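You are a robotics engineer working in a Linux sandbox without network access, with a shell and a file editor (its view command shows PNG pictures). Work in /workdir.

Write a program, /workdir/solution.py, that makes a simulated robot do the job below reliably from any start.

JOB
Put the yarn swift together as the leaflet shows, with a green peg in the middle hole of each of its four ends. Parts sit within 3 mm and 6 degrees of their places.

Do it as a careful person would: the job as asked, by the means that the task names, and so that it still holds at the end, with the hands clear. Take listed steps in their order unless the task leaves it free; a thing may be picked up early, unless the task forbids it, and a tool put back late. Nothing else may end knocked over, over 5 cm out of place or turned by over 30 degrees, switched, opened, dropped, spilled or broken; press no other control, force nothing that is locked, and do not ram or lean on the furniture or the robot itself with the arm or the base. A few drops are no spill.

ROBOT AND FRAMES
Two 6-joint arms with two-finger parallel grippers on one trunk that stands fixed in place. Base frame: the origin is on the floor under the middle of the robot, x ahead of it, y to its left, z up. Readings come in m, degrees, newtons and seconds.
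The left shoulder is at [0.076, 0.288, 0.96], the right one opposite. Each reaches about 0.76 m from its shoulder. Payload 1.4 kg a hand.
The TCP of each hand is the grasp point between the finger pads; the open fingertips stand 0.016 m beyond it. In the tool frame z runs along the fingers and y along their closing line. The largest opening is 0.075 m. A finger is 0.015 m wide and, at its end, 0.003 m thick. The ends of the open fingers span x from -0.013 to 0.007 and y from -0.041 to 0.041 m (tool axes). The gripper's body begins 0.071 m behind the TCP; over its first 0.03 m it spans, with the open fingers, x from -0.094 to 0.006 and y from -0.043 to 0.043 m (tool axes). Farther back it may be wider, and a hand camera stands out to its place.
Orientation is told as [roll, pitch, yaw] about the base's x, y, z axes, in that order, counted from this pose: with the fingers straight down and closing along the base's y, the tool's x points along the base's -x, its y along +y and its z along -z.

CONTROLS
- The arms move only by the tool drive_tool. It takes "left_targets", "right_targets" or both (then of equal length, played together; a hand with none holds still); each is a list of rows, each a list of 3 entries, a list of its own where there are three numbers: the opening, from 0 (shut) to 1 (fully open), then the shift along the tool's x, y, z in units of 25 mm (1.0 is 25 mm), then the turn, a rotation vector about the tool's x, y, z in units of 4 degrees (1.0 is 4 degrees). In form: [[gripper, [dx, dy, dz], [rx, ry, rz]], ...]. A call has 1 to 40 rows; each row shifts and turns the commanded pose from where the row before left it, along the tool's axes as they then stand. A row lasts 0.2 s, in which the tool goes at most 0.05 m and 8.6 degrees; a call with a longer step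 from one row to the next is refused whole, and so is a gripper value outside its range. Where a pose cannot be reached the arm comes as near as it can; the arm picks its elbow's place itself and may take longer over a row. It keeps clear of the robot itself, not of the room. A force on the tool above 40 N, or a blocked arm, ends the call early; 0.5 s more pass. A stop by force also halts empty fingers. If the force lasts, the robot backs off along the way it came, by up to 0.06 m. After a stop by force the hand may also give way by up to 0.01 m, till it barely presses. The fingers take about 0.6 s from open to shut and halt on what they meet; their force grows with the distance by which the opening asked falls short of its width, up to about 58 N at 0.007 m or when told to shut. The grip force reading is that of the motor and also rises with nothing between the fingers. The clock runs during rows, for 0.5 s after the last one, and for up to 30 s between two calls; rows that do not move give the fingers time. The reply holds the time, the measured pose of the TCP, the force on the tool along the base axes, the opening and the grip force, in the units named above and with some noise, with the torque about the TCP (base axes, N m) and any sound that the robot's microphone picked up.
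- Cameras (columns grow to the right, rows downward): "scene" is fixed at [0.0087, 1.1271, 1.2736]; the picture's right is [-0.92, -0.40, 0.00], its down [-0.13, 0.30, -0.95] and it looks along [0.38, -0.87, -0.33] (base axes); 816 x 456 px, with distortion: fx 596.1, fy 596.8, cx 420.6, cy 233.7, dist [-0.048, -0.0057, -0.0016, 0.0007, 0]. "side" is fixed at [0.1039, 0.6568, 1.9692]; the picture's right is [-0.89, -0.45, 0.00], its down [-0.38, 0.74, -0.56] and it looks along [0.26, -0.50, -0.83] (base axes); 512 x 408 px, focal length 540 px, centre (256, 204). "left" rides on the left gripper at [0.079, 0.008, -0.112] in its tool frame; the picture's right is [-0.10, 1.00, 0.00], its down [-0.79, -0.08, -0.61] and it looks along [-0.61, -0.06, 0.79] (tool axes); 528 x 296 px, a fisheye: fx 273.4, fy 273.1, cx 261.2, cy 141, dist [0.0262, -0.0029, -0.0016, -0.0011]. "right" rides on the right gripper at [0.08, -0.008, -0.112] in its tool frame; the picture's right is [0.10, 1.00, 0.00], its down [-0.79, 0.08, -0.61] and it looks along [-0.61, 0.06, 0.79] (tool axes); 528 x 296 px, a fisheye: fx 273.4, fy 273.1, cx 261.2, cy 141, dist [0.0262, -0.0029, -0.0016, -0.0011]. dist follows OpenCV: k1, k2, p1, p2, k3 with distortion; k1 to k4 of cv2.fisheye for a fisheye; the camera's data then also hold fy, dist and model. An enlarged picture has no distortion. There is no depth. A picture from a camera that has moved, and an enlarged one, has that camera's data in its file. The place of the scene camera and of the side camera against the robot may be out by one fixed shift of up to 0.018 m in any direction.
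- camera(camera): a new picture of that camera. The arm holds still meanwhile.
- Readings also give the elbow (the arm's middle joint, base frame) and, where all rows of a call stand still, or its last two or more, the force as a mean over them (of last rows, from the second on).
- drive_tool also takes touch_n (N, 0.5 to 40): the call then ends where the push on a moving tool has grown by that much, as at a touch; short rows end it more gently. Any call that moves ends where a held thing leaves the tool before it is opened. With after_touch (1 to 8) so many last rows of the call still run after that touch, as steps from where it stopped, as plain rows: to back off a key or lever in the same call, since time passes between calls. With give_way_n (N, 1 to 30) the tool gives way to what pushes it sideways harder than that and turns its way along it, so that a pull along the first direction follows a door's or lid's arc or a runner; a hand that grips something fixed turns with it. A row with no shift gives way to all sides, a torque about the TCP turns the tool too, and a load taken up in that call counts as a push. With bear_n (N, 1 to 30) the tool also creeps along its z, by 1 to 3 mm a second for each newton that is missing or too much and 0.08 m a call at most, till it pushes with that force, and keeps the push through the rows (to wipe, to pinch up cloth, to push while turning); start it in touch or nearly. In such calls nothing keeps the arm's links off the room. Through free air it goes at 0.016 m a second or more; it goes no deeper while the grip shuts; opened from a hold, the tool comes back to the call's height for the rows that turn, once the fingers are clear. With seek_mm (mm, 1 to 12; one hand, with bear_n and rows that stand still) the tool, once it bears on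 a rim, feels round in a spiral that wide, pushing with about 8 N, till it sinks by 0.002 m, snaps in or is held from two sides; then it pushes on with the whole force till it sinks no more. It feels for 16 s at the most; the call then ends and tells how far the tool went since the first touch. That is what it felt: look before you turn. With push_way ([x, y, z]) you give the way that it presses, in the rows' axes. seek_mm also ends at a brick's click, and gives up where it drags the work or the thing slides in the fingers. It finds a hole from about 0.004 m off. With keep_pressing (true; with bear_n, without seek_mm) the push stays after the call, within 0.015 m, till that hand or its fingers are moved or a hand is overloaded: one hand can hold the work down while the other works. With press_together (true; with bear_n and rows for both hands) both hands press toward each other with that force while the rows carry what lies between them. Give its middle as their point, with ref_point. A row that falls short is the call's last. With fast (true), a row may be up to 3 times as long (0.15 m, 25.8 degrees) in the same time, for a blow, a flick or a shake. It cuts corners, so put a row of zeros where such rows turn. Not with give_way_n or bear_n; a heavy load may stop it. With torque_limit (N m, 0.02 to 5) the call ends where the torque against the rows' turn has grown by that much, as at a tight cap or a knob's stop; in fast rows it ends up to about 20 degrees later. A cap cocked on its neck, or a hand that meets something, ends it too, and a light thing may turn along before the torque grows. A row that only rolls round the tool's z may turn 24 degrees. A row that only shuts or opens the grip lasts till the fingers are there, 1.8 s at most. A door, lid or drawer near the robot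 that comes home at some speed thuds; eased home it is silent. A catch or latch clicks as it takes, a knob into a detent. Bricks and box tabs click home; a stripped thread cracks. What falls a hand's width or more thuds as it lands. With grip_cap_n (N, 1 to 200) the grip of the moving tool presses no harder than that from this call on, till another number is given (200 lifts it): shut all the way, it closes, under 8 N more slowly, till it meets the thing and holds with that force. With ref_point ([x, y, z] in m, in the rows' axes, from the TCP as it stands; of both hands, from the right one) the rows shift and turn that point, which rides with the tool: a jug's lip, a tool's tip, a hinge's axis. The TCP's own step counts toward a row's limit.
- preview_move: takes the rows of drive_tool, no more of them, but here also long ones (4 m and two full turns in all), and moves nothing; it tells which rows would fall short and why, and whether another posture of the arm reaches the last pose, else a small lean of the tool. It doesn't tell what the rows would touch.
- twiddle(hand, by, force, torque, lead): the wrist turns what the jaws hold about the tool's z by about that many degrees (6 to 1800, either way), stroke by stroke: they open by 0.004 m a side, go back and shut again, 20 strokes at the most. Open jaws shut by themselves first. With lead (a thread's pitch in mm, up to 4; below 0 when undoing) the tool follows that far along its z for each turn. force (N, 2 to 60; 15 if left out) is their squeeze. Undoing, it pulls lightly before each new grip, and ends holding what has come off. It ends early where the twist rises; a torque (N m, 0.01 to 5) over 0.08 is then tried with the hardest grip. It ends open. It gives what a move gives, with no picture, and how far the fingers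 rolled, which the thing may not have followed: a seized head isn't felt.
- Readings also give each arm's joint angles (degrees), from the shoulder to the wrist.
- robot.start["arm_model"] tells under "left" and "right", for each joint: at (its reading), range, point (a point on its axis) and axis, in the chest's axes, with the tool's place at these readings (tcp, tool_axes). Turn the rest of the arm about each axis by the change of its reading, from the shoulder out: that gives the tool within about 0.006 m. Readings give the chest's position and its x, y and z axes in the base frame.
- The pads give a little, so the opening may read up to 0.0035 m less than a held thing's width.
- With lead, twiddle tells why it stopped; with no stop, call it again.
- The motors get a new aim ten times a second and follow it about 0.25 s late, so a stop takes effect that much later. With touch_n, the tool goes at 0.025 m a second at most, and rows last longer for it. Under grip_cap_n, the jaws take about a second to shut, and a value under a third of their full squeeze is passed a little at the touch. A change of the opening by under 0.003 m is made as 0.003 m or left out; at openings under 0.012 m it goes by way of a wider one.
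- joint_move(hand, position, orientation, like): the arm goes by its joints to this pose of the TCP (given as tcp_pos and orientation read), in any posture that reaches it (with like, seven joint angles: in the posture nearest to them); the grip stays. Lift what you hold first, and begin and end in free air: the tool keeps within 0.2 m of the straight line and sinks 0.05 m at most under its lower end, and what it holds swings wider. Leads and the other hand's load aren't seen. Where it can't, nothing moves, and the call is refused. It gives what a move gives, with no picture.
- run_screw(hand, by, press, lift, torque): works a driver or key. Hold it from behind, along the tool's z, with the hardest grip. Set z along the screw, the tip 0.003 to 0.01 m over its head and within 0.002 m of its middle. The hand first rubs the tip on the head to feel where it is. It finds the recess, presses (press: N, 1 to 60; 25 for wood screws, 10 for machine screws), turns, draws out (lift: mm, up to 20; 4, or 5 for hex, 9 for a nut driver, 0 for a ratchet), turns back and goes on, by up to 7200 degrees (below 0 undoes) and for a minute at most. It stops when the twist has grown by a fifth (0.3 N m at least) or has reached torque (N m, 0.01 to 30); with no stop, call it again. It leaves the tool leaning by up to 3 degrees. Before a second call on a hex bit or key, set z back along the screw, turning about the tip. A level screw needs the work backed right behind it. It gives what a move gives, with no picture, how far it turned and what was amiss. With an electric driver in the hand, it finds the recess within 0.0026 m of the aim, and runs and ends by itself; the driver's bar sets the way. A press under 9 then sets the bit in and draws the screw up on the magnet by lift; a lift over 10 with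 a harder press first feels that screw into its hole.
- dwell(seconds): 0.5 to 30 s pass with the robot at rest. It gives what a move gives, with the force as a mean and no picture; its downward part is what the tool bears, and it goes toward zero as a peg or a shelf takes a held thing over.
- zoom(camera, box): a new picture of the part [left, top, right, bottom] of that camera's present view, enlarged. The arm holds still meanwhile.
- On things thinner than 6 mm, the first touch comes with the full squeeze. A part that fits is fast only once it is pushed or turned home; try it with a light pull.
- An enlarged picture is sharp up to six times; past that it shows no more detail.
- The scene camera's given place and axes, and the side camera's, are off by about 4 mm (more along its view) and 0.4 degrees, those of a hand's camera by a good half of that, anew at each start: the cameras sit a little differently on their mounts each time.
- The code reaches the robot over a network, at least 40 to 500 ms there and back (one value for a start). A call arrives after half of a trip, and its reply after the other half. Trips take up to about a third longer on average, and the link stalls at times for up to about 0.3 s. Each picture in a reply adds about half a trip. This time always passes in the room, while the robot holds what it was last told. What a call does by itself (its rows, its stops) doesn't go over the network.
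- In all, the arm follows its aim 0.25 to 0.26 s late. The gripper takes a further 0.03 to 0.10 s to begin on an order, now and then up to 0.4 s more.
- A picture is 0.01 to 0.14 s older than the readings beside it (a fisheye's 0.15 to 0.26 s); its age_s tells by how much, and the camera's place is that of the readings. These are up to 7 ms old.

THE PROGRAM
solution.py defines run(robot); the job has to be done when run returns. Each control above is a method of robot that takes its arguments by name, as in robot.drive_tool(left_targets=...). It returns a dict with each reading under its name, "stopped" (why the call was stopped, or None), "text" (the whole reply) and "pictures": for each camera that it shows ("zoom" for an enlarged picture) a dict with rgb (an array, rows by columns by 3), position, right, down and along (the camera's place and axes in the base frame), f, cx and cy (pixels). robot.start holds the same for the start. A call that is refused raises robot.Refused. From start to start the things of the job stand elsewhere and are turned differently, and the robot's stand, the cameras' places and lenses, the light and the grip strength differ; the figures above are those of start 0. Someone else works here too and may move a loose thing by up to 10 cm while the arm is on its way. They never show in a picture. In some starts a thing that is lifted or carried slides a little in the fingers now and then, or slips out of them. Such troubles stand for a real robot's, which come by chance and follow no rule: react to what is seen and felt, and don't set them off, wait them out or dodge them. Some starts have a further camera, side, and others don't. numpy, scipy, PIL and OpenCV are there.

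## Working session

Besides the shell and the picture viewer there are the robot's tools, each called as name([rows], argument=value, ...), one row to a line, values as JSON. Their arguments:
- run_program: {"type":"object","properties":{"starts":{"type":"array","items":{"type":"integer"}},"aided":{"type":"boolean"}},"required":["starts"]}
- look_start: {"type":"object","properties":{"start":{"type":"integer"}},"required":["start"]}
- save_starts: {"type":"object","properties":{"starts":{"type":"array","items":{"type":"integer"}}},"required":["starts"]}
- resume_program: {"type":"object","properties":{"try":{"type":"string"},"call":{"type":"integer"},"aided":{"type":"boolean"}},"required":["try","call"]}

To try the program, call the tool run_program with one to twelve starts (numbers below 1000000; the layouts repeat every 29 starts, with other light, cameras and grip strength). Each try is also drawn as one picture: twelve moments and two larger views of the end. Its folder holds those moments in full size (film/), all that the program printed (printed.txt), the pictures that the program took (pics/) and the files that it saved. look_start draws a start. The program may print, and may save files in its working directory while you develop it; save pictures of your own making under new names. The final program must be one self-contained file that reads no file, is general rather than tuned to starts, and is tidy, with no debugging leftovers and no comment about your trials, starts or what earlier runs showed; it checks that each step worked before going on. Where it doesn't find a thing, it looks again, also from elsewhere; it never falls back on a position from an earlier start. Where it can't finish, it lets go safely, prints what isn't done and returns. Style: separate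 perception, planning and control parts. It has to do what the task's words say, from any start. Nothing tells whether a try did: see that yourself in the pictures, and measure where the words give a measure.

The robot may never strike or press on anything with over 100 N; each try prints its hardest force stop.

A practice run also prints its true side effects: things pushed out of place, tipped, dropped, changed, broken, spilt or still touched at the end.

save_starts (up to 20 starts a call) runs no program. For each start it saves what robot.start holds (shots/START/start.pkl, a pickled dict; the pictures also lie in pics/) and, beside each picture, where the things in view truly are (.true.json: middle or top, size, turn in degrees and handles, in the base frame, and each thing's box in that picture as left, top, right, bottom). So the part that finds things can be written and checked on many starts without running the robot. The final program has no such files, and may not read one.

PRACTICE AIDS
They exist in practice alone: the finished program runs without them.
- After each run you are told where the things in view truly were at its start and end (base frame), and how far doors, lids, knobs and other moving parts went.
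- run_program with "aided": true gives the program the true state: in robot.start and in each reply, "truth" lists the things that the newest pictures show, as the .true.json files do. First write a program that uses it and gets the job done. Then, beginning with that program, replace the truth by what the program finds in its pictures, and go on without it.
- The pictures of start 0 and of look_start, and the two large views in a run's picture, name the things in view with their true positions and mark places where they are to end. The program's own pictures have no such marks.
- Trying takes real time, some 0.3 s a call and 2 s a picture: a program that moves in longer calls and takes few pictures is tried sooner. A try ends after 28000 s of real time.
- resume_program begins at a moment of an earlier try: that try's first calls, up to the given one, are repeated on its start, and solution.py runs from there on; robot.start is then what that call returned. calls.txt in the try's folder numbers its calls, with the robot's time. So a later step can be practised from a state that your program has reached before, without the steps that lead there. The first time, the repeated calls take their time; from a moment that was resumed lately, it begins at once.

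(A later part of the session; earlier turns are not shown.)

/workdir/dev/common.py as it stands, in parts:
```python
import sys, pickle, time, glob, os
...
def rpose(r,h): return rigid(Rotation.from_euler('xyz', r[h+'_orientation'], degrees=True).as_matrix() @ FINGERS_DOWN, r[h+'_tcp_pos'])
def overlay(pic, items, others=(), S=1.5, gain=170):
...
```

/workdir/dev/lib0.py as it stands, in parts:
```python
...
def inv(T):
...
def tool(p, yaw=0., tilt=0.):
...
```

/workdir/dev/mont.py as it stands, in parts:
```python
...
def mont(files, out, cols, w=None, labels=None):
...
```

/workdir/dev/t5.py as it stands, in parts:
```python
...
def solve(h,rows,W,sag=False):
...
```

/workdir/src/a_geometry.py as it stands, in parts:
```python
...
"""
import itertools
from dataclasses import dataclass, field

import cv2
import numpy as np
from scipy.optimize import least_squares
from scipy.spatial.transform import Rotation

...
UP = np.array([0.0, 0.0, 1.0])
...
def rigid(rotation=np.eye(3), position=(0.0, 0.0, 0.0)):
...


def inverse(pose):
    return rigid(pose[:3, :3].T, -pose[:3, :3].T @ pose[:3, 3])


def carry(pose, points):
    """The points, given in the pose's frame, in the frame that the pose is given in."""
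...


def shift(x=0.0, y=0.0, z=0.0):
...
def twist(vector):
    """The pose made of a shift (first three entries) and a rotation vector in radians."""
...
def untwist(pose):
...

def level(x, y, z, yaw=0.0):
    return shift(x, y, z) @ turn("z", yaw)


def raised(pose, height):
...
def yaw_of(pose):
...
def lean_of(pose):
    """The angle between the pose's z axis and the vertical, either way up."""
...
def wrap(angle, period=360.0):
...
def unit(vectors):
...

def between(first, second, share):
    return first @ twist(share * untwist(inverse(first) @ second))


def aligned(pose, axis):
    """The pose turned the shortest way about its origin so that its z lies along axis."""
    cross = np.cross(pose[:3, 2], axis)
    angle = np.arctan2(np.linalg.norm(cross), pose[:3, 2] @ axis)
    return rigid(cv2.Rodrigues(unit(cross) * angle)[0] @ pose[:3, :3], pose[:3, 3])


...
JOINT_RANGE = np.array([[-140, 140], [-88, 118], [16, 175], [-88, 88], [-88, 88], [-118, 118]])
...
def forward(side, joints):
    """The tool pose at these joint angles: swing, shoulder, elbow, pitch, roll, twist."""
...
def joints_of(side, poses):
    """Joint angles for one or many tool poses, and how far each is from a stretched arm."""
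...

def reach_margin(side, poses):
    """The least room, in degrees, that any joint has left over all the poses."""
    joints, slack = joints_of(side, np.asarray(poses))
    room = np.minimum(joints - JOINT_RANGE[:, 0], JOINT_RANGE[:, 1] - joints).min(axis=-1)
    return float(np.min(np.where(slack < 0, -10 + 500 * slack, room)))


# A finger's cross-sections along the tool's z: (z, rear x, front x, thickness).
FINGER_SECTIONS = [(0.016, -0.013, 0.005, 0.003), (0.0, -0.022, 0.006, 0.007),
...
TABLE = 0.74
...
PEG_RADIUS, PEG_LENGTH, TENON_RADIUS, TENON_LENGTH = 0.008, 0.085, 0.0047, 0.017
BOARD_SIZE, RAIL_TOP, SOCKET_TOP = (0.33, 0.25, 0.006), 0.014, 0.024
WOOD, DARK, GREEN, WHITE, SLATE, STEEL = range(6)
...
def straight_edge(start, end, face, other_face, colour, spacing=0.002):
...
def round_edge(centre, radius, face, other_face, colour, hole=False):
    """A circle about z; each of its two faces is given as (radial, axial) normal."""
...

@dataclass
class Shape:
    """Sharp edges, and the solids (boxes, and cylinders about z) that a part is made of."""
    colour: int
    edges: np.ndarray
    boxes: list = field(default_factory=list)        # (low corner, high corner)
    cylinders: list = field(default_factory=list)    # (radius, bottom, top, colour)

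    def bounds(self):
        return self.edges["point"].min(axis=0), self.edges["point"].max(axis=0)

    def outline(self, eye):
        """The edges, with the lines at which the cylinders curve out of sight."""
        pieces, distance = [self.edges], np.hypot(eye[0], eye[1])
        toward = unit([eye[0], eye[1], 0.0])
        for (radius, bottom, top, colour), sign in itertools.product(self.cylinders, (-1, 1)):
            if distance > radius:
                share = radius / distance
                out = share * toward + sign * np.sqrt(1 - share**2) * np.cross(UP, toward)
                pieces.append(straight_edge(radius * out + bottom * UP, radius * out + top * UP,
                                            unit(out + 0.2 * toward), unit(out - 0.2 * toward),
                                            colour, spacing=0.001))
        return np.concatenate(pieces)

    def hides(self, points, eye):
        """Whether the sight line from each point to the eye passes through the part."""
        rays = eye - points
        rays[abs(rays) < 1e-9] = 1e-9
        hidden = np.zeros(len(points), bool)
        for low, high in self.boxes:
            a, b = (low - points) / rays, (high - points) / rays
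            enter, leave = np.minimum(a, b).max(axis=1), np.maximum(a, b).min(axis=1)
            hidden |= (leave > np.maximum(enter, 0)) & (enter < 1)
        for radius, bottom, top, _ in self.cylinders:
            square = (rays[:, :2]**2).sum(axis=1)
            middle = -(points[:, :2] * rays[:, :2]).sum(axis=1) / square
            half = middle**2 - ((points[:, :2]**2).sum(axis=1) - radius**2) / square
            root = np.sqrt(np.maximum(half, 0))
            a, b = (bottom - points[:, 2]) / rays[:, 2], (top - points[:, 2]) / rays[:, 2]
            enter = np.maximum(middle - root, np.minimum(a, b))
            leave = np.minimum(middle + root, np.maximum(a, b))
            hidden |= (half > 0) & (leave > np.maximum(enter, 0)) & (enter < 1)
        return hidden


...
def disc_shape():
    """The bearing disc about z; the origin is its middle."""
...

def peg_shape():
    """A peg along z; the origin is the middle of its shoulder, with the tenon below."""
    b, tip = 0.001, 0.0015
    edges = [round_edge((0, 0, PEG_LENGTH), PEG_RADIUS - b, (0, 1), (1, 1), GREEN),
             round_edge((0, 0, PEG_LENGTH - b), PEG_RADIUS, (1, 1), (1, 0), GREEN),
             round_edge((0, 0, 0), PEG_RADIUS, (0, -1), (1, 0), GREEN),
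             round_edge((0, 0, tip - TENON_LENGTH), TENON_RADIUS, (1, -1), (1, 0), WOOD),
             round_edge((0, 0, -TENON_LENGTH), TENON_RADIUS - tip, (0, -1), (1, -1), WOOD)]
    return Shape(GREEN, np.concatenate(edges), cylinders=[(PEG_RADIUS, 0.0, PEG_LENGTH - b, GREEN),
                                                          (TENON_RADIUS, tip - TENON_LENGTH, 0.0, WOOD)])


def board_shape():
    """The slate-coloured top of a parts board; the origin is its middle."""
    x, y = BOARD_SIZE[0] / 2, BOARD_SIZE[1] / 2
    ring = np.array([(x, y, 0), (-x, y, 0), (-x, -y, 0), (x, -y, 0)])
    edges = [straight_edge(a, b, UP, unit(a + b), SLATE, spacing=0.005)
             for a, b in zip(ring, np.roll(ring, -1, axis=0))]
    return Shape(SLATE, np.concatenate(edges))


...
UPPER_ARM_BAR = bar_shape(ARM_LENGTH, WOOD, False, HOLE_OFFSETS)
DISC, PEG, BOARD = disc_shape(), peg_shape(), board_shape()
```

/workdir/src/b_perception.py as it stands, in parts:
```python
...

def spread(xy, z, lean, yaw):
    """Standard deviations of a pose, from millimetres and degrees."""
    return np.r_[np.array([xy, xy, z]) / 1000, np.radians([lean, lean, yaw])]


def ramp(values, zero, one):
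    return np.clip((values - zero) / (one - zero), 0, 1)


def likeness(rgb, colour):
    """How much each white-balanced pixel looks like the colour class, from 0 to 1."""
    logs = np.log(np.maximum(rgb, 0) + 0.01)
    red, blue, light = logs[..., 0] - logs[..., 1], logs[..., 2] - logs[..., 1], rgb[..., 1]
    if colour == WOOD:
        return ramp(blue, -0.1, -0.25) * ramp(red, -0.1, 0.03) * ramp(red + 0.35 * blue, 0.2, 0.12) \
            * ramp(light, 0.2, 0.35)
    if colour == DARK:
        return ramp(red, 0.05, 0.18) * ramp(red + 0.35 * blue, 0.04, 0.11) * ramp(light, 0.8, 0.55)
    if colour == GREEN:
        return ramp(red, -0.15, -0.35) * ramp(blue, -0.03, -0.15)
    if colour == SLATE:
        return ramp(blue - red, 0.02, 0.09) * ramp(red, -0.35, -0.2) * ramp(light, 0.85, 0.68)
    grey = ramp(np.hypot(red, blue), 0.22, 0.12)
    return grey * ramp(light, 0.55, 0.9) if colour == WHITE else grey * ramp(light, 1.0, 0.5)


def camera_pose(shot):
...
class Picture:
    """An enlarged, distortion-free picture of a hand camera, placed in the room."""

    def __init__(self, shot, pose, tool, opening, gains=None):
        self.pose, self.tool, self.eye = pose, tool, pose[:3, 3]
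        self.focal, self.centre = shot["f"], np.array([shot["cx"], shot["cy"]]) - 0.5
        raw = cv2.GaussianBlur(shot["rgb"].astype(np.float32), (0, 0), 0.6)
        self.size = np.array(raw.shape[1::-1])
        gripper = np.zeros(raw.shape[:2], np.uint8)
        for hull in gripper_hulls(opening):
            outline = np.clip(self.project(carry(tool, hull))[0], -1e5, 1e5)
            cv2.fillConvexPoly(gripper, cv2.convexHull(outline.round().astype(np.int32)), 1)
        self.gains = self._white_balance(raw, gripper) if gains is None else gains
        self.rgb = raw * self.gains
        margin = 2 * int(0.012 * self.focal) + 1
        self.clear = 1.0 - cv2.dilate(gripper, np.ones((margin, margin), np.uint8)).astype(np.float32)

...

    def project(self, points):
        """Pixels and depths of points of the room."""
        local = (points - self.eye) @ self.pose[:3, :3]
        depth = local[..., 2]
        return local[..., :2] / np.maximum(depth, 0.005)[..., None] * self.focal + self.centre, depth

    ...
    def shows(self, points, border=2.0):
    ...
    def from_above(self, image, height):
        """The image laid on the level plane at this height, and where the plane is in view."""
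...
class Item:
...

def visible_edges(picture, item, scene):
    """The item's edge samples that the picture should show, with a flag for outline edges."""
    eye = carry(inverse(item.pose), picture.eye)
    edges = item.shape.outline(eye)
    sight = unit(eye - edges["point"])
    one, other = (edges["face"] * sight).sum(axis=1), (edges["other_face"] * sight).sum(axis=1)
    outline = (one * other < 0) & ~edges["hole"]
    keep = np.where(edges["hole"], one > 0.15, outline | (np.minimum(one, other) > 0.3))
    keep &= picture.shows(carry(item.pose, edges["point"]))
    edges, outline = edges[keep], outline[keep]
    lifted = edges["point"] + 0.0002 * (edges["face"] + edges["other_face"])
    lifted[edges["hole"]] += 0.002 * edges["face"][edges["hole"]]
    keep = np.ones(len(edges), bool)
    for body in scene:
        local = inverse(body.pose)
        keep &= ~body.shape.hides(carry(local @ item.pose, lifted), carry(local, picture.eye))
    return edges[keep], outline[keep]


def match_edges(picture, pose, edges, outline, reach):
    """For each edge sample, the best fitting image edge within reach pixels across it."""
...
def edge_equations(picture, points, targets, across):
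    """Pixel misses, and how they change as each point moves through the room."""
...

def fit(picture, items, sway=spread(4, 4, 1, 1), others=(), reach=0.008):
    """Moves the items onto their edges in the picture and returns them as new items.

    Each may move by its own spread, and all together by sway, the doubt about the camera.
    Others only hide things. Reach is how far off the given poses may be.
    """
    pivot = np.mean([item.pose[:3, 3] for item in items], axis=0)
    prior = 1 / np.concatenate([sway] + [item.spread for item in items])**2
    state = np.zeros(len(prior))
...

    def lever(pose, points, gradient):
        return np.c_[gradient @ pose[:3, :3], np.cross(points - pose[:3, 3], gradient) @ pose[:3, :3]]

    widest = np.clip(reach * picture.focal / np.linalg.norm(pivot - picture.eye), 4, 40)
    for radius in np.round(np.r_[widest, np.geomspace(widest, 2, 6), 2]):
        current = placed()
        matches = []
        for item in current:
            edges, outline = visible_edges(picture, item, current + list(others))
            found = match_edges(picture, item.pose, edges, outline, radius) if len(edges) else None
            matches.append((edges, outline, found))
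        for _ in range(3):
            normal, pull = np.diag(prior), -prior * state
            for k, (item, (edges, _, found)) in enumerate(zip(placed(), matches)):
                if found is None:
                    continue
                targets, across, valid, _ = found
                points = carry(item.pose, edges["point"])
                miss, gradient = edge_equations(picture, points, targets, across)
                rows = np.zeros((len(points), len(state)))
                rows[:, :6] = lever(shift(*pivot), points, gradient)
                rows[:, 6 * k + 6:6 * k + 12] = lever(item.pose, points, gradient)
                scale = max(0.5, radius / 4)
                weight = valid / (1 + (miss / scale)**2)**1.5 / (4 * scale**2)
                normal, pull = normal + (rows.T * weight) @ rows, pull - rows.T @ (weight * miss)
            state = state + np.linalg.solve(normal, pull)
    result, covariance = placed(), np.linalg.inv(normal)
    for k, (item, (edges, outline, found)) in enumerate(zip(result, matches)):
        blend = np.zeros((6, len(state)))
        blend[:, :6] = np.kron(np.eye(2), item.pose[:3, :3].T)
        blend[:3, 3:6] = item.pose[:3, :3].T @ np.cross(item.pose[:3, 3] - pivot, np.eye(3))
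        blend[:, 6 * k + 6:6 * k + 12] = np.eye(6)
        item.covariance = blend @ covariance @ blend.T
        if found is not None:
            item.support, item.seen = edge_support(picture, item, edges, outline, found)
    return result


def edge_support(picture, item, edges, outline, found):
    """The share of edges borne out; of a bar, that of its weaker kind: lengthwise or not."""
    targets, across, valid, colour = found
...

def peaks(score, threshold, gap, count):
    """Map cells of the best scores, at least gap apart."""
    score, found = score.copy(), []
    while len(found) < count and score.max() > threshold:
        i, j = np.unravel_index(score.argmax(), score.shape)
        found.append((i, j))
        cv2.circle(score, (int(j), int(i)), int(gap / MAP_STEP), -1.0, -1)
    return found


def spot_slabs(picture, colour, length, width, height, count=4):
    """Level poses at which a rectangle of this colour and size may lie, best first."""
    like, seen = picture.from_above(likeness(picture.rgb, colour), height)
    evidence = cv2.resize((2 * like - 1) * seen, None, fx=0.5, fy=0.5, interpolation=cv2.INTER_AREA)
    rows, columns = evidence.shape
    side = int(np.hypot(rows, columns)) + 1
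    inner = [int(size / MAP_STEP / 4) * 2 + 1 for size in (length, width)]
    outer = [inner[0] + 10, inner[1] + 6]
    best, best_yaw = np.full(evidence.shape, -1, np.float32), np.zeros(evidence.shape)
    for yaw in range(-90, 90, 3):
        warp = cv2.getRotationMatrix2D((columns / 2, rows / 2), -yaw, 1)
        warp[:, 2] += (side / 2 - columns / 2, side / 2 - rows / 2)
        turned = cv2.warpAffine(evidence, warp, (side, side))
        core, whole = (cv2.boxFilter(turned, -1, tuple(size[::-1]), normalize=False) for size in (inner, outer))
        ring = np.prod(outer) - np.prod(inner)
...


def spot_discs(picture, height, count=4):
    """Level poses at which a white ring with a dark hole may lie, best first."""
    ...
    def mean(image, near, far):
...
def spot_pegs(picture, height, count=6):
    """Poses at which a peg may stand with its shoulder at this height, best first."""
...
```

```bash
cd /workdir; df -h . | tail -1; python3 - <<'E'
import re
s=open('src/a_geometry.py').read()
s=s.replace('''import itertools
from dataclasses import dataclass, field

import cv2
import numpy as np
from scipy.optimize import least_squares
''','''import copy
import itertools
from dataclasses import dataclass, field, replace

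import cv2
import numpy as np
from scipy.linalg import block_diag
''')
s=s.replace('''def inverse(pose):
    return rigid(pose[:3, :3].T, -pose[:3, :3].T @ pose[:3, 3])
''','''def inverse(pose):
    return np.linalg.inv(pose)
''')
s=s.replace('''def level(x, y, z, yaw=0.0):''','''def swayed(pivot, vector):
    """The motion that shifts the pivot and turns about it, along the room's axes."""
    return shift(*pivot) @ twist(vector) @ shift(*-pivot)


def sway_between(first, second):
    return np.r_[second[:3, 3] - first[:3, 3], untwist(second @ inverse(first))[3:]]


def level(x, y, z, yaw=0.0):''')
s=s.replace('''def between(first, second, share):
    return first @ twist(share * untwist(inverse(first) @ second))


''','')
old=s[s.index('def reach_margin'):s.index("# A finger's cross-sections")]
new='''class ArmModel:
    """An arm's kinematics and its errors, as far as its camera has revealed them.

    The errors are six joint offsets in degrees and a shift of the tool in millimetres.
    """
    SPREAD = np.array([1.0, 2.0, 2.0, 4.0, 3.0, 3.0, 5.0, 3.0, 4.0])

    def __init__(self, side):
        self.side, self.errors, self.covariance = side, np.zeros(9), np.diag(self.SPREAD**2)
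        self.last_joints = np.zeros(6)

    def true_pose(self, read, change=0.0):
        errors = self.errors + change
        return forward(self.side, joints_of(self.side, read)[0] + errors[:6]) @ shift(*errors[6:] / 1000)

    def read_joints(self, poses):
        joints, slack = joints_of(self.side, np.asarray(poses) @ shift(*-self.errors[6:] / 1000))
        return joints - self.errors[:6], slack

    def read_pose(self, pose):
        return forward(self.side, self.read_joints(pose)[0])

    def margin(self, poses):
        """The room left at each pose: degrees to a joint's stop, or millimetres of stretch."""
        joints, slack = self.read_joints(poses)
        room = np.minimum(joints - JOINT_RANGE[:, 0], JOINT_RANGE[:, 1] - joints)
        return np.minimum(room.min(axis=-1), 1000 * slack)

    def _sensitivity(self, read):
        pose = self.true_pose(read)
        return np.array([sway_between(pose, self.true_pose(read, 0.01 * step)) / 0.01 for step in np.eye(9)]).T

    def doubt(self, read):
        """The covariance of the tool's true pose; it grows as the posture changes."""
        joints = joints_of(self.side, read)[0]
        drift = 0.06 + 0.008 * np.minimum(abs(joints - self.last_joints), 40)
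        self.covariance[:6, :6] += np.diag(drift**2)
        self.last_joints, sensitivity = joints, self._sensitivity(read)
        return sensitivity @ self.covariance @ sensitivity.T + np.diag(spread(0.1, 0.1, 0.01, 0.01)**2)

    def learn(self, read, before, seen, after):
        """Takes in where a picture put the tool, with the doubts before and after it."""
        gain = self.covariance @ self._sensitivity(read).T @ np.linalg.inv(before)
        self.covariance -= gain @ (before - after) @ gain.T
        for _ in range(2):
            self.errors += gain @ sway_between(self.true_pose(read), seen)


'''
s=s.replace(old,new)
s=s.replace('''def aligned(pose, axis):''','''def spread(xy, z, lean, yaw):
    """Standard deviations of a pose, from millimetres and degrees."""
    return np.r_[np.array([xy, xy, z]) / 1000, np.radians([lean, lean, yaw])]


def aligned(pose, axis):''')
s=s.replace('''    edges = [straight_edge(a, b, UP, unit(a + b), SLATE, spacing=0.005)
             for a, b in zip(ring, np.roll(ring, -1, axis=0))]
    return Shape(SLATE, np.concatenate(edges))''','''    edges = [straight_edge(a, b, UP, unit(0.1 * unit(a + b) - UP), SLATE, spacing=0.005)
             for a, b in zip(ring, np.roll(ring, -1, axis=0))]
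    return Shape(SLATE, np.concatenate(edges), [(np.array([-x, -y, -BOARD_SIZE[2]]), np.array([x, y, -0.001]))])''')
s=s.replace('''    def hides(self, points, eye):''','''    def distance(self, points):
        """How far each point is from the part; below zero inside it."""
        gaps = [np.maximum(low - points, points - high) for low, high in self.boxes]
        gaps += [np.c_[np.hypot(points[:, 0], points[:, 1]) - radius,
                       np.maximum(bottom - points[:, 2], points[:, 2] - top)]
                 for radius, bottom, top, _ in self.cylinders]
        return np.min([np.linalg.norm(np.maximum(gap, 0), axis=1) + np.minimum(gap.max(axis=1), 0)
                       for gap in gaps], axis=0)

    def hides(self, points, eye):''')
old=s[s.index('def peg_shape'):s.index('def board_shape')]
new='''def peg_shape(tenon):
    """A peg along z; the origin is the middle of its shoulder, with the tenon below."""
    b, tip = 0.001, 0.0015
    edges = [round_edge((0, 0, PEG_LENGTH), PEG_RADIUS - b, (0, 1), (1, 1), GREEN),
             round_edge((0, 0, PEG_LENGTH - b), PEG_RADIUS, (1, 1), (1, 0), GREEN),
             round_edge((0, 0, 0), PEG_RADIUS, (0, -1), (1, 0), GREEN)]
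    cylinders = [(PEG_RADIUS, 0.0, PEG_LENGTH - b, GREEN)]
    if tenon:
        edges += [round_edge((0, 0, tip - TENON_LENGTH), TENON_RADIUS, (1, -1), (1, 0), WOOD),
                  round_edge((0, 0, -TENON_LENGTH), TENON_RADIUS - tip, (0, -1), (1, -1), WOOD)]
        cylinders.append((TENON_RADIUS, tip - TENON_LENGTH, 0.0, WOOD))
    return Shape(GREEN, np.concatenate(edges), cylinders=cylinders)


'''
s=s.replace(old,new)
s=s.replace("DISC, PEG, BOARD = disc_shape(), peg_shape(), board_shape()","DISC, BOARD = disc_shape(), board_shape()\nPEG, SEATED_PEG = peg_shape(tenon=True), peg_shape(tenon=False)")
s=s.replace("@dataclass\nclass Shape","@dataclass(eq=False)\nclass Shape")
open('src/a_geometry.py','w').write(s)

s=open('src/b_perception.py').read()
old=s[s.index('def spread'):s.index('def ramp')]
s=s.replace(old,'')
s=s.replace('''    def __init__(self, shot, pose, tool, opening, gains=None):
        self.pose, self.tool, self.eye = pose, tool, pose[:3, 3]
''','''    def __init__(self, shot, tool, mount, doubt, opening, gains=None):
        self.tool, self.pose, self.doubt = tool, tool @ mount, doubt
''')
s=s.replace('''    def project(self, points):''','''    @property
    def eye(self):
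        return self.pose[:3, 3]

    def moved(self, motion):
        other = copy.copy(self)
        other.tool, other.pose = motion @ self.tool, motion @ self.pose
        return other

    def project(self, points):''')
old=s[s.index('@dataclass\nclass Item'):s.index('def visible_edges')]
new='''@dataclass
class Item:
    """A part at a pose; spread tells how far it may be from there."""
    shape: Shape
    pose: np.ndarray
    spread: np.ndarray = field(default_factory=lambda: spread(5, 3, 2, 4))
    held: bool = False
    support: float = 0.0    # the share of its outline that the picture bears out
    merit: float = 0.0      # edge points borne out, less those that are not
    seen: int = 0           # outline points in view
    information: np.ndarray = None    # how tightly the picture fixes it, in its own axes

    @property
    def place(self):
        return self.pose[:3, 3]

    @property
    def found(self):
        return self.seen >= 25 and self.support >= 0.55

    def moved(self, motion):
        return replace(self, pose=motion @ self.pose)


'''
s=s.replace(old,new)
old=s[s.index('def fit('):s.index('def peaks')]
new='''def lever(pose, points, gradient):
    return np.c_[gradient @ pose[:3, :3], np.cross(points - pose[:3, 3], gradient) @ pose[:3, :3]]


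def fit(picture, items, others=()):
    """Moves the camera and the items, each within its doubt, until their edges match.

    Others only hide things. Returns the corrected picture and the moved items.
    """
    prior = block_diag(np.linalg.inv(picture.doubt), *[np.diag(item.spread**-2) for item in items])
    state = np.zeros(len(prior))

    def placed():
        sway = swayed(picture.tool[:3, 3], state[:6])
        return picture.moved(sway), [
            replace(item, pose=(sway if item.held else np.eye(4)) @ item.pose @ twist(own), support=0.0, seen=0)
            for item, own in zip(items, state[6:].reshape(-1, 6))]

    widest = np.array([np.clip(2.5 * item.spread[0], 0.003, 0.02) * picture.focal
                       / np.linalg.norm(item.place - picture.eye) for item in items]).clip(3, 40)
    for radii in np.round(np.vstack([widest, np.geomspace(widest, 2, 6), np.full(len(items), 2)])):
        view, current = placed()
        matches = {}
        for k, item in enumerate(current):
            edges, outline = visible_edges(view, item, current + list(others))
            if len(edges):
                matches[k] = edges, outline, match_edges(view, item.pose, edges, outline, radii[k])
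        for _ in range(3):
            normal, pull = prior.copy(), -prior @ state
            for k, (edges, _, (targets, across, valid, _)) in matches.items():
                points = carry(current[k].pose, edges["point"])
                miss, gradient = edge_equations(view, points, targets, across)
                rows = np.c_[lever(shift(*view.tool[:3, 3]), points, gradient) * (0 if items[k].held else -1),
                             lever(current[k].pose, points, gradient)]
                scale = max(0.5, radii[k] / 4)
                weight = valid / (1 + (miss / scale)**2)**1.5 / (4 * scale**2)
                columns = np.r_[:6, 6 * k + 6:6 * k + 12]
                normal[np.ix_(columns, columns)] += (rows.T * weight) @ rows
                pull[columns] -= rows.T @ (weight * miss)
            state = state + np.linalg.solve(normal, pull)
            view, current = placed()
    view.doubt = np.linalg.inv(normal)[:6, :6]
    for k, match in matches.items():
        own = slice(6 * k + 6, 6 * k + 12)
        current[k].information = normal[own, own]
        judge(view, current[k], *match)
    return view, current


def judge(picture, item, edges, outline, match):
    """Notes how well the picture bears the item out, by its weaker kind of edges."""
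    targets, across, valid, colour = match
    miss = edge_equations(picture, carry(item.pose, edges["point"]), targets, across)[0]
    good = valid & (abs(miss) < 1.2) & ((colour > 0.25) | (edges["colour"] == STEEL))
    telling = outline | edges["hole"]
    lengthwise = abs(edges["tangent"][:, 0 if item.shape.boxes else 2]) > 0.9999
    shares = [good[group].mean() for group in (telling & lengthwise, telling & ~lengthwise) if group.sum() >= 8]
    item.support, item.seen = min(shares, default=0.0), int(telling.sum())
    item.merit = good.sum() - 2.0 * (telling & ~good).sum()


'''
s=s.replace(old,new)
s=s.replace('''def spot_slabs(picture, colour, length, width, height, count=4):
    """Level poses at which a rectangle of this colour and size may lie, best first."""
    like, seen = picture.from_above(likeness(picture.rgb, colour), height)''','''def spot_slabs(picture, like, length, width, height, count=4):
    """Level poses at which a rectangle of this likeness and size may lie, best first."""
    like, seen = picture.from_above(like, height)''')
open('src/b_perception.py','w').write(s)
E
cat > dev/t7.py <<'E'
from common import *
# detection from single uncalibrated views
def pictures(path):
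    D=pickle.load(open(path,'rb')); out=[]
    for l in D['log']:
        h=l['cam']; mount=inverse(rpose(D['start'],h))@camera_pose(D['start']['pictures'][h])
        read=camera_pose(l['pic'])@inverse(mount); arm=ArmModel(h); arm.last_joints=joints_of(h,read)[0]
        out.append((h,Picture(l['pic'],arm.true_pose(read),mount,arm.doubt(read),0.075)))
    return D['start']['truth'],out
if __name__=='__main__':
  ims=[]
  for s in (2,10,12):
    tr,P=pictures(f'runs/007_start{s}/log.pkl')
    for k in (0,1,2,6,12,13,14,17):
        h,p=P[k]; t0=time.time()
        like=np.max([likeness(p.rgb,c) for c in (SLATE,WOOD,DARK,GREEN)],0)
        c=spot_slabs(p,like,*BOARD_SIZE[:2],TABLE+0.006)
        res=[fit(p,[Item(BOARD,W,spread(30,.2,.05,8))]) for W in c]
        T=[t for t in tr if t['name']==('swift bar board' if h=='left' else 'swift peg board')][0]
        print(s,k,'%.2f'%(time.time()-t0),[(np.round((i.place[:2]-T['centre'][:2])*1000).tolist(),round(wrap(yaw_of(i.pose)-T['yaw']-90,180),1),round(i.support,2),i.seen) for _,(i,) in res])
        if k in (0,2,12,13):
            ims.append(overlay(*max(res,key=lambda r:r[1][0].merit),S=1) if res else overlay(p,[],S=1))
  mont(ims,'dev/m1.png',4,400)
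E
python3 dev/t7.py
```

```text
/dev/vda        252G  1.6G   80G   2% /
2 0 0.16 [([-8.0, 8.0], np.float64(1.9), np.float64(0.76), 185)]
2 1 0.14 [([-7.0, 8.0], np.float64(0.9), np.float64(0.62), 200)]
2 2 0.14 [([-2.0, 8.0], np.float64(2.6), np.float64(0.65), 208)]
2 6 0.14 [([-1.0, 9.0], np.float64(1.3), np.float64(0.46), 155)]
2 12 0.15 [([22.0, 5.0], np.float64(1.2), np.float64(0.51), 205)]
2 13 0.15 [([10.0, 9.0], np.float64(2.3), np.float64(0.51), 210)]
2 14 0.15 [([24.0, 0.0], np.float64(-0.2), np.float64(0.39), 198)]
2 17 0.15 [([21.0, 4.0], np.float64(0.7), np.float64(1.0), 153)]
10 0 0.14 [([-5.0, 3.0], np.float64(-1.0), np.float64(0.65), 175)]
10 1 0.18 [([-2.0, 0.0], np.float64(-1.2), np.float64(0.36), 206)]
10 2 0.16 [([-6.0, 5.0], np.float64(-0.8), np.float64(0.43), 201), ([-115.0, 316.0], np.float64(-1.6), np.float64(0.0), 126)]
10 6 0.14 [([27.0, -21.0], np.float64(-1.1), np.float64(0.0), 153)]
10 12 0.14 [([8.0, -7.0], np.float64(-2.4), np.float64(0.69), 178)]
10 13 0.14 [([12.0, -6.0], np.float64(-1.9), np.float64(0.73), 206)]
10 14 0.14 [([-1.0, -8.0], np.float64(-2.7), np.float64(0.61), 203)]
10 17 0.13 [([6.0, -7.0], np.float64(-1.4), np.float64(0.96), 163)]
12 0 0.14 [([1.0, 5.0], np.float64(2.9), np.float64(0.82), 199)]
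12 1 0.14 [([-3.0, 7.0], np.float64(2.5), np.float64(0.31), 202)]
12 2 0.14 [([9.0, 3.0], np.float64(2.6), np.float64(0.58), 208)]
12 6 0.13 [([9.0, 5.0], np.float64(2.5), np.float64(0.48), 162)]
12 12 0.13 [([10.0, -5.0], np.float64(-3.2), np.float64(0.4), 202)]
12 13 0.14 [([16.0, -11.0], np.float64(-1.6), np.float64(0.33), 210)]
12 14 0.13 [([-0.0, -7.0], np.float64(-3.7), np.float64(0.33), 199)]
12 17 0.13 [([7.0, -7.0], np.float64(-2.9), np.float64(0.84), 157)]
```

View /workdir/dev/m1.png

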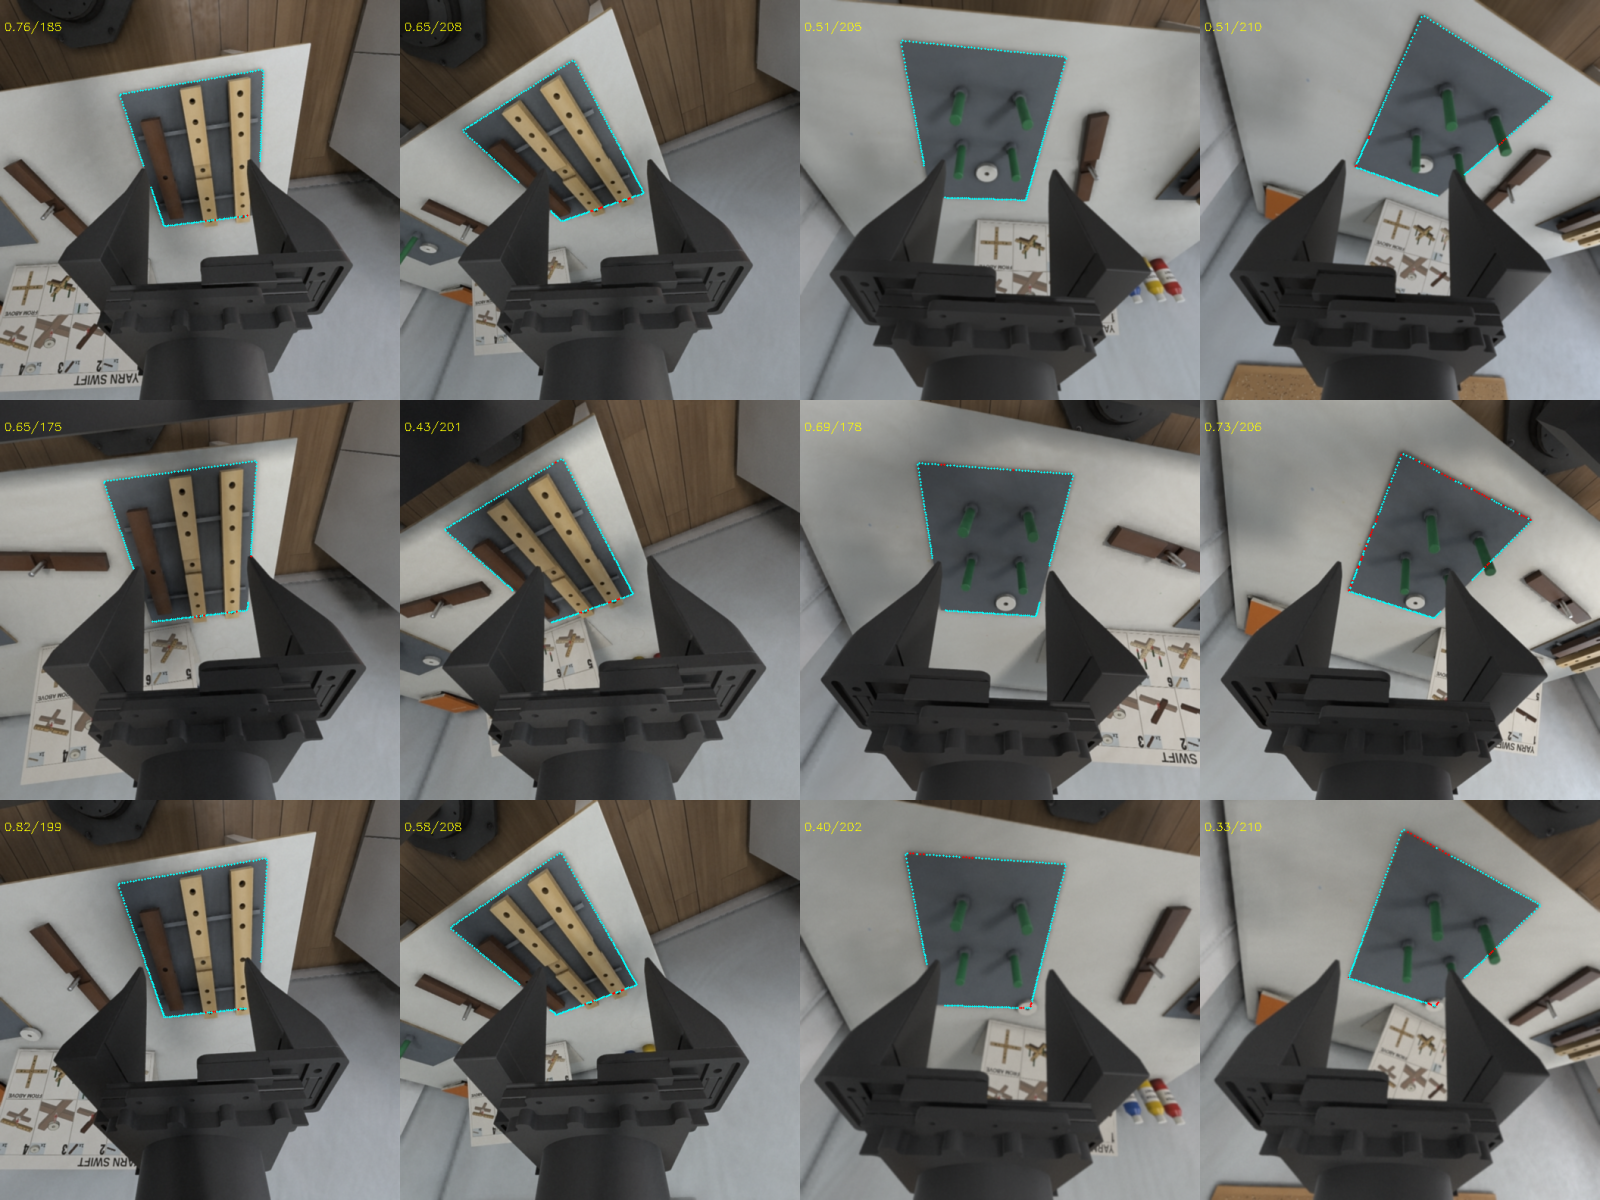

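```bash
cd /workdir; cat > dev/t8.py <<'E'
from t7 import *
ims=[]
for s,k,box in ((12,12,(120,50,260,190)),(10,13,(250,50,390,190)),(2,0,(300,70,440,210))):
    tr,P=pictures(f'runs/007_start{s}/log.pkl'); p=P[k][1]; l,t,r,b=box
    c=p.rgb[t:b,l:r]
    ims.append(cv2.resize(np.clip(c[...,::-1]*200,0,255).astype(np.uint8),None,fx=3.5,fy=3.5,interpolation=cv2.INTER_NEAREST))
    print(np.round(p.rgb[t:t+40,l+70].T*100).astype(int))
mont(ims,'dev/m1.png',3)
E
python3 dev/t8.py
```

```text
[[81 81 81 80 80 81 81 80 80 80 80 80 80 81 80 79 79 78 76 73 69 65 60 54 47 42 39 38 38 38 38 38 38 38 38 38 38 38 38 38]
 [82 81 81 80 81 81 81 81 80 80 80 80 81 80 80 80 79 78 76 73 69 64 59 53 47 42 40 40 40 41 40 40 40 40 40 40 40 41 41 40]
 [79 79 78 78 78 78 78 78 77 77 78 78 78 77 77 76 76 75 73 70 66 61 56 51 45 41 41 42 42 42 42 43 43 43 43 43 42 43 43 42]]
[[77 78 78 78 78 79 79 80 80 80 81 81 81 82 82 82 83 83 83 84 84 85 85 86 86 86 87 87 87 88 88 88 89 89 89 89 88 87 87 85]
 [79 79 78 79 79 80 80 81 81 81 81 82 82 82 83 83 83 84 84 84 85 85 85 86 86 86 87 87 87 87 87 88 88 88 88 88 87 86 86 84]
 [77 77 77 77 78 78 78 79 78 78 79 80 80 80 80 81 81 81 82 82 82 82 82 83 83 83 84 84 84 84 84 84 85 84 84 84 84 83 82 81]]
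[[121 121 121 121 121 121 121 121 121 120 120 120 121 120 120 120 120 120 120 120 120 120 120 120 120 119 120 120 119 118 117 117 117 117 118 118 119 119 118 119]
 [122 122 123 123 122 122 122 122 122 122 121 121 122 122 121 121 121 122 121 121 121 121 121 121 120 120 120 120 120 119 118 118 118 118 119 120 120 120 119 119]
 [122 122 122 123 122 122 122 122 122 122 121 121 121 121 121 120 120 121 121 120 120 120 120 121 120 120 119 119 119 119 117 117 117 117 118 119 119 119 119 119]]
```

View /workdir/dev/m1.png

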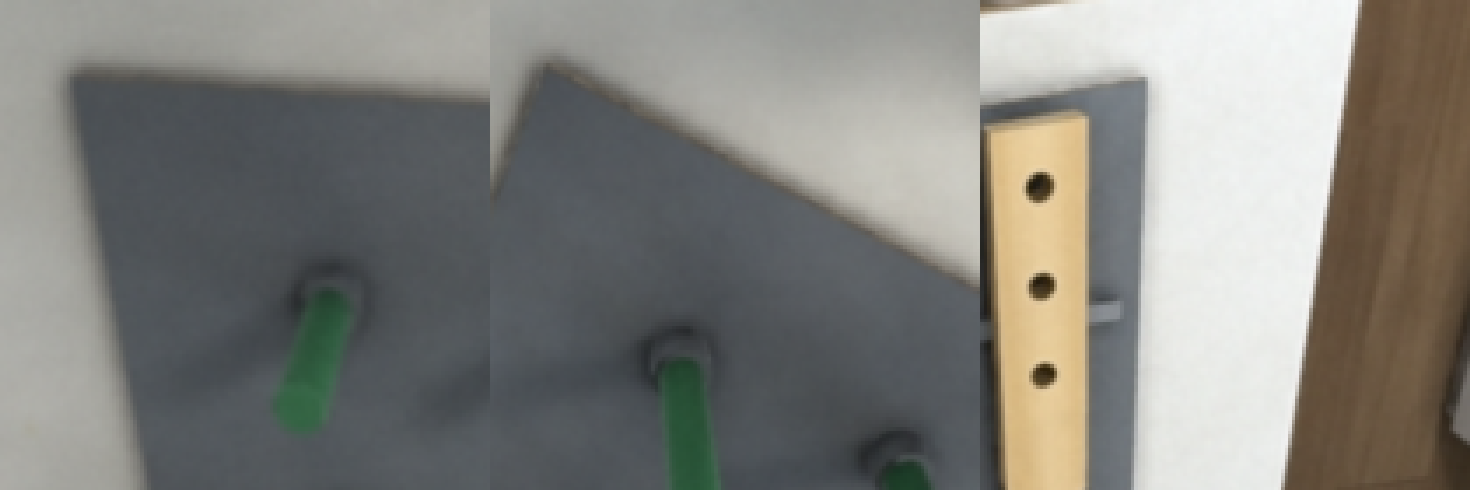

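```bash
cd /workdir; python3 - <<'E'
s=open('src/b_perception.py').read()
s=s.replace("return ramp(blue - red, 0.02, 0.09) * ramp(red, -0.35, -0.2) * ramp(light, 0.85, 0.68)","return ramp(blue - red, -0.2, -0.05) * ramp(red, -0.35, -0.2) * ramp(light, 0.8, 0.6)")
s+='''

def spot(picture, shape):
    """Guesses at where things of this shape are in the picture."""
    if shape is BOARD:
        like = np.max([likeness(picture.rgb, colour) for colour in (SLATE, WOOD, DARK, GREEN)], axis=0)
        return [Item(shape, pose, spread(30, 3, 0.6, 8))
                for pose in spot_slabs(picture, like, *BOARD_SIZE[:2], TABLE + BOARD_SIZE[2], count=3)]
    if shape is DISC:
        return [Item(shape, raised(pose, -DISC_HEIGHT / 2), spread(3, 4, 4, 0.01))
                for pose in spot_discs(picture, TABLE + 0.016)]
    if shape is SEATED_PEG:
        return [Item(shape, pose, spread(4, 2, 1, 0.01)) for pose in spot_pegs(picture, TABLE + SOCKET_TOP)]
    length = 2 * shape.bounds()[1][0]
    return [Item(shape, raised(pose, -0.005), spread(6, 8, 2, 6))
            for pose in spot_slabs(picture, likeness(picture.rgb, shape.colour), length, BAR_WIDTH, TABLE + 0.022)]


PEGS = ("first peg", "second peg", "third peg", "fourth peg")
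BOARDS = ("one board", "other board")
SHAPES = {**dict.fromkeys(BOARDS, BOARD), "base": BASE, "cross foot": FOOT, "lower arm": LOWER_ARM,
          "upper arm": UPPER_ARM_BAR, **dict.fromkeys(PEGS, SEATED_PEG), "disc": DISC}
TWINS = {BASE: FOOT, FOOT: BASE, LOWER_ARM: UPPER_ARM_BAR, UPPER_ARM_BAR: LOWER_ARM}


class Scene:
    """Where the things were last seen."""

    def __init__(self):
        self.things = {}
        self.built = {}     # the parts of the swift so far, each with its origin's height

    def besides(self, *names):
        return [item for name, item in self.things.items() if name not in names]

    def boards(self):
        return [self.things[name] for name in BOARDS if name in self.things]

    def expected(self, name):
        """The thing as remembered; set exactly level if it seems to rest as it should."""
        item = self.things[name]
        x, y, z = item.place
        on_board = any(board.shape.distance(carry(inverse(board.pose), [(x, y, TABLE + 0.003)]))[0] < 0
                       for board in self.boards())
        if item.shape is DISC:
            rest, lean = TABLE + on_board * BOARD_SIZE[2] + DISC_HEIGHT / 2, 0.3
        elif item.shape.boxes:
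            rest, lean = TABLE + on_board * RAIL_TOP + BAR_HEIGHT / 2, 0.1
        else:
            rest, lean = TABLE + SOCKET_TOP, 0.4
        rest, yaw = self.built.get(name, rest), (3 if item.shape.boxes else 0.01)
        if lean_of(item.pose) < 2.5 and abs(z - rest) < 0.005:
            return Item(item.shape, level(x, y, rest, yaw_of(item.pose)), spread(4, 0.4, lean, yaw))
        return Item(item.shape, item.pose, spread(4, 3, 3, yaw))


class Sighting:
    """What one picture shows: the items found in it, and its camera as corrected by them."""

    def __init__(self, picture, scene):
        self.picture, self.scene, self.items = picture, scene, {}

    def _cover(self, names):
        things = {**self.scene.things, **self.items}
        return [item for name, item in things.items() if name not in names and item.shape is not BOARD]

    def _accept(self, picture, items):
        motion = picture.pose @ inverse(self.picture.pose)
        self.items = {**{name: item.moved(motion) for name, item in self.items.items()}, **items}
        self.picture = picture

    def confirm(self, guesses):
        """Fits the guesses together and keeps those that the picture bears out."""
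        guesses = {name: item for name, item in guesses.items()
                   if self.picture.shows(carry(item.pose, item.shape.edges["point"])).mean() > 0.15}
        while guesses:
            picture, items = fit(self.picture, list(guesses.values()), self._cover(guesses))
            found = {name: item for name, item in zip(guesses, items) if item.found}
            if len(found) == len(guesses):
                return self._accept(picture, found)
            guesses = {name: guesses[name] for name in found}

    def discover(self, name):
        """Searches the whole picture for a thing; returns whether it is there."""
        shape, trials = SHAPES[name], []
        taken = [item for item in {**self.scene.things, **self.items}.items()
                 if item[0] != name and item[1].shape.colour == shape.colour]
        for guess in spot(self.picture, shape):
            gap = 0.15 if shape is BOARD else 0.025
            if any(np.linalg.norm(guess.place[:2] - other.place[:2]) < gap for _, other in taken):
                continue
            picture, (item,) = fit(self.picture, [guess], self._cover([name]))
            if item.found and shape in TWINS:
                twin = fit(picture, [Item(TWINS[shape], item.pose, spread(2, 2, 1, 1))], self._cover([name]))[1][0]
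                item.support *= item.merit > twin.merit
            if item.found:
                trials.append((picture, item))
        if trials:
            picture, item = max(trials, key=lambda trial: trial[1].support)
            self._accept(picture, {name: item})
        return bool(trials)
'''
open('src/b_perception.py','w').write(s)
E
cat > dev/t9.py <<'E'
from t7 import *
TN={'base':'swift base','cross foot':'dark cross foot','disc':'bearing disc'}
def truth_of(tr,name,item):
    n=TN.get(name) or ('green yarn peg' if 'peg' in name else 'swift arm' if 'arm' in name else 'board')
    c=[t for t in tr if t['name'].endswith(n)]
    if 'arm' in name: c=[t for t in c if (t['tilt']<90)==(name=='lower arm')]
    return min(c,key=lambda t:np.hypot(*(item.place[:2]-t['centre'][:2]))) if c else None
ims=[]
for s in (2,10,12):
    tr,P=pictures(f'runs/007_start{s}/log.pkl')
    for k in (0,1,2,6,12,13,14,17):
        h,p=P[k]; t0=time.time()
        S=Sighting(p,Scene())
        for n in SHAPES: S.discover(n)
        print(s,k,'%.1fs'%(time.time()-t0),' | '.join('%s %.0f z%.0f l%.1f s%.2f'%(n[:5],1000*np.hypot(*(i.place[:2]-truth_of(tr,n,i)['centre'][:2])),1000*(i.place[2]-TABLE),lean_of(i.pose),i.support) for n,i in S.items.items()))
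        if k in (0,2,12,13): ims.append(overlay(S.picture,list(S.items.values()),S=1))
mont(ims,'dev/m1.png',4,400)
E
python3 dev/t9.py
```

```text
2 0 2.0s one b 7 z4 l0.5 s0.84 | cross 7 z20 l1.1 s0.99 | lower 7 z22 l0.5 s1.00 | upper 9 z18 l5.4 s0.99
2 1 2.0s one b 16 z6 l0.2 s0.88 | base 13 z5 l2.8 s0.83 | cross 16 z20 l0.5 s0.93 | lower 17 z23 l0.8 s0.95
2 2 2.1s one b 24 z5 l0.5 s0.80 | base 308 z14 l1.5 s0.83 | lower 24 z17 l0.9 s0.99 | upper 22 z19 l1.5 s1.00 | first 54 z25 l1.2 s1.00 | disc 54 z10 l1.5 s0.65
2 6 1.9s one b 19 z4 l0.5 s0.73 | cross 18 z20 l1.0 s0.80 | lower 17 z22 l0.5 s1.00 | upper 19 z22 l0.6 s0.97
2 12 1.9s one b 6 z14 l0.4 s1.00 | base 9 z16 l0.8 s0.81 | first 13 z26 l0.2 s1.00 | secon 14 z25 l0.2 s0.99 | third 12 z23 l0.7 s0.97 | fourt 12 z23 l0.9 s0.96 | disc 14 z12 l2.5 s0.76
2 13 1.8s one b 15 z14 l1.0 s0.94 | base 9 z10 l0.5 s0.94 | first 11 z29 l0.2 s1.00 | secon 10 z26 l0.6 s0.97 | third 10 z24 l0.7 s0.96 | fourt 7 z23 l0.8 s0.91
2 14 1.8s one b 11 z11 l0.2 s0.96 | base 14 z15 l0.7 s0.80 | first 15 z25 l0.7 s1.00 | secon 17 z23 l0.8 s1.00 | third 18 z24 l0.5 s1.00 | fourt 15 z24 l0.3 s0.88
2 17 1.8s one b 16 z12 l0.3 s0.81 | base 7 z13 l1.7 s0.65 | first 5 z26 l0.5 s0.95 | secon 2 z26 l1.2 s0.88 | third 4 z23 l0.4 s0.65 | fourt 5 z22 l1.0 s0.62 | disc 2 z11 l0.5 s0.72
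10 0 2.0s one b 6 z5 l0.5 s0.84 | base 14 z9 l1.6 s0.90 | cross 7 z22 l0.8 s0.96 | lower 6 z23 l0.5 s1.00 | upper 4 z18 l7.1 s0.97
10 1 1.9s one b 3 z6 l0.2 s0.75 | base 11 z7 l1.5 s0.90 | cross 0 z22 l0.5 s0.94 | lower 3 z23 l0.4 s0.86 | upper 82 z15 l3.3 s0.55
10 2 1.9s base 11 z10 l2.0 s0.89 | lower 5 z22 l1.7 s0.98 | upper 5 z21 l0.3 s1.00 | disc 42 z10 l3.3 s0.64
10 6 1.9s cross 15 z19 l0.9 s0.82 | lower 14 z19 l0.8 s1.00 | upper 16 z17 l1.1 s0.94
10 12 1.7s one b 19 z12 l0.6 s0.95 | base 27 z16 l2.8 s0.81 | first 17 z23 l0.3 s1.00 | secon 11 z28 l0.4 s0.99 | third 18 z24 l0.4 s0.94 | fourt 12 z23 l0.1 s0.83 | disc 24 z10 l0.4 s0.75
10 13 1.6s one b 19 z13 l0.5 s0.95 | first 18 z25 l0.3 s0.97 | secon 13 z24 l0.7 s0.90 | third 15 z22 l0.6 s0.87 | disc 23 z11 l1.3 s0.74
10 14 1.8s one b 19 z11 l0.4 s0.96 | base 10 z11 l0.4 s0.92 | first 16 z23 l0.8 s1.00 | secon 13 z24 l0.8 s0.99 | third 10 z23 l0.7 s0.94 | fourt 17 z25 l0.1 s0.94 | disc 20 z11 l0.9 s0.74
10 17 1.6s one b 21 z14 l0.5 s0.92 | first 7 z25 l0.4 s1.00 | secon 12 z24 l1.0 s1.00 | third 13 z26 l0.7 s0.99 | fourt 4 z21 l0.9 s0.81 | disc 12 z12 l1.2 s0.76
12 0 2.0s one b 9 z5 l0.2 s0.85 | base 14 z8 l1.0 s0.93 | cross 9 z21 l1.1 s0.99 | lower 9 z23 l0.3 s0.99 | upper 11 z20 l5.5 s1.00 | disc 26 z10 l0.5 s1.00
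12 1 2.0s one b 4 z7 l0.2 s0.75 | base 13 z9 l0.6 s0.70 | cross 9 z20 l0.8 s0.95 | lower 7 z22 l0.5 s0.94 | upper 72 z7 l1.8 s0.90 | disc 23 z11 l1.5 s0.96
12 2 2.2s one b 19 z4 l0.8 s0.75 | base 28 z2 l0.4 s0.91 | cross 24 z30 l3.9 s0.77 | lower 19 z21 l0.2 s0.99 | upper 17 z22 l1.2 s0.99 | first 48 z25 l0.2 s1.00
12 6 1.8s one b 22 z4 l0.3 s0.64 | cross 21 z21 l1.1 s0.82 | lower 21 z22 l1.1 s1.00 | upper 21 z22 l0.3 s0.92
12 12 1.6s one b 12 z14 l0.1 s0.74 | base 19 z16 l1.2 s0.83 | first 9 z25 l0.6 s1.00 | secon 7 z24 l0.3 s0.95 | third 2 z23 l0.4 s0.93 | fourt 7 z24 l0.9 s0.92 | disc 18 z11 l1.6 s0.76
12 13 1.6s one b 30 z14 l0.5 s0.82 | base 37 z14 l1.8 s0.61 | first 26 z26 l0.1 s0.93 | secon 19 z24 l0.6 s0.90 | third 19 z23 l1.0 s0.94 | disc 35 z10 l1.2 s0.68
12 14 1.7s one b 9 z13 l0.3 s0.89 | first 5 z25 l0.5 s1.00 | secon 7 z24 l0.7 s0.91 | third 5 z25 l0.1 s1.00 | fourt 2 z23 l0.3 s0.90 | disc 9 z11 l2.1 s0.88
12 17 1.5s one b 7 z12 l0.4 s0.88 | first 6 z25 l0.6 s1.00 | secon 5 z25 l0.8 s0.95 | third 3 z22 l0.8 s0.84 | fourt 6 z23 l1.0 s0.84 | disc 16 z11 l2.7 s0.88
```

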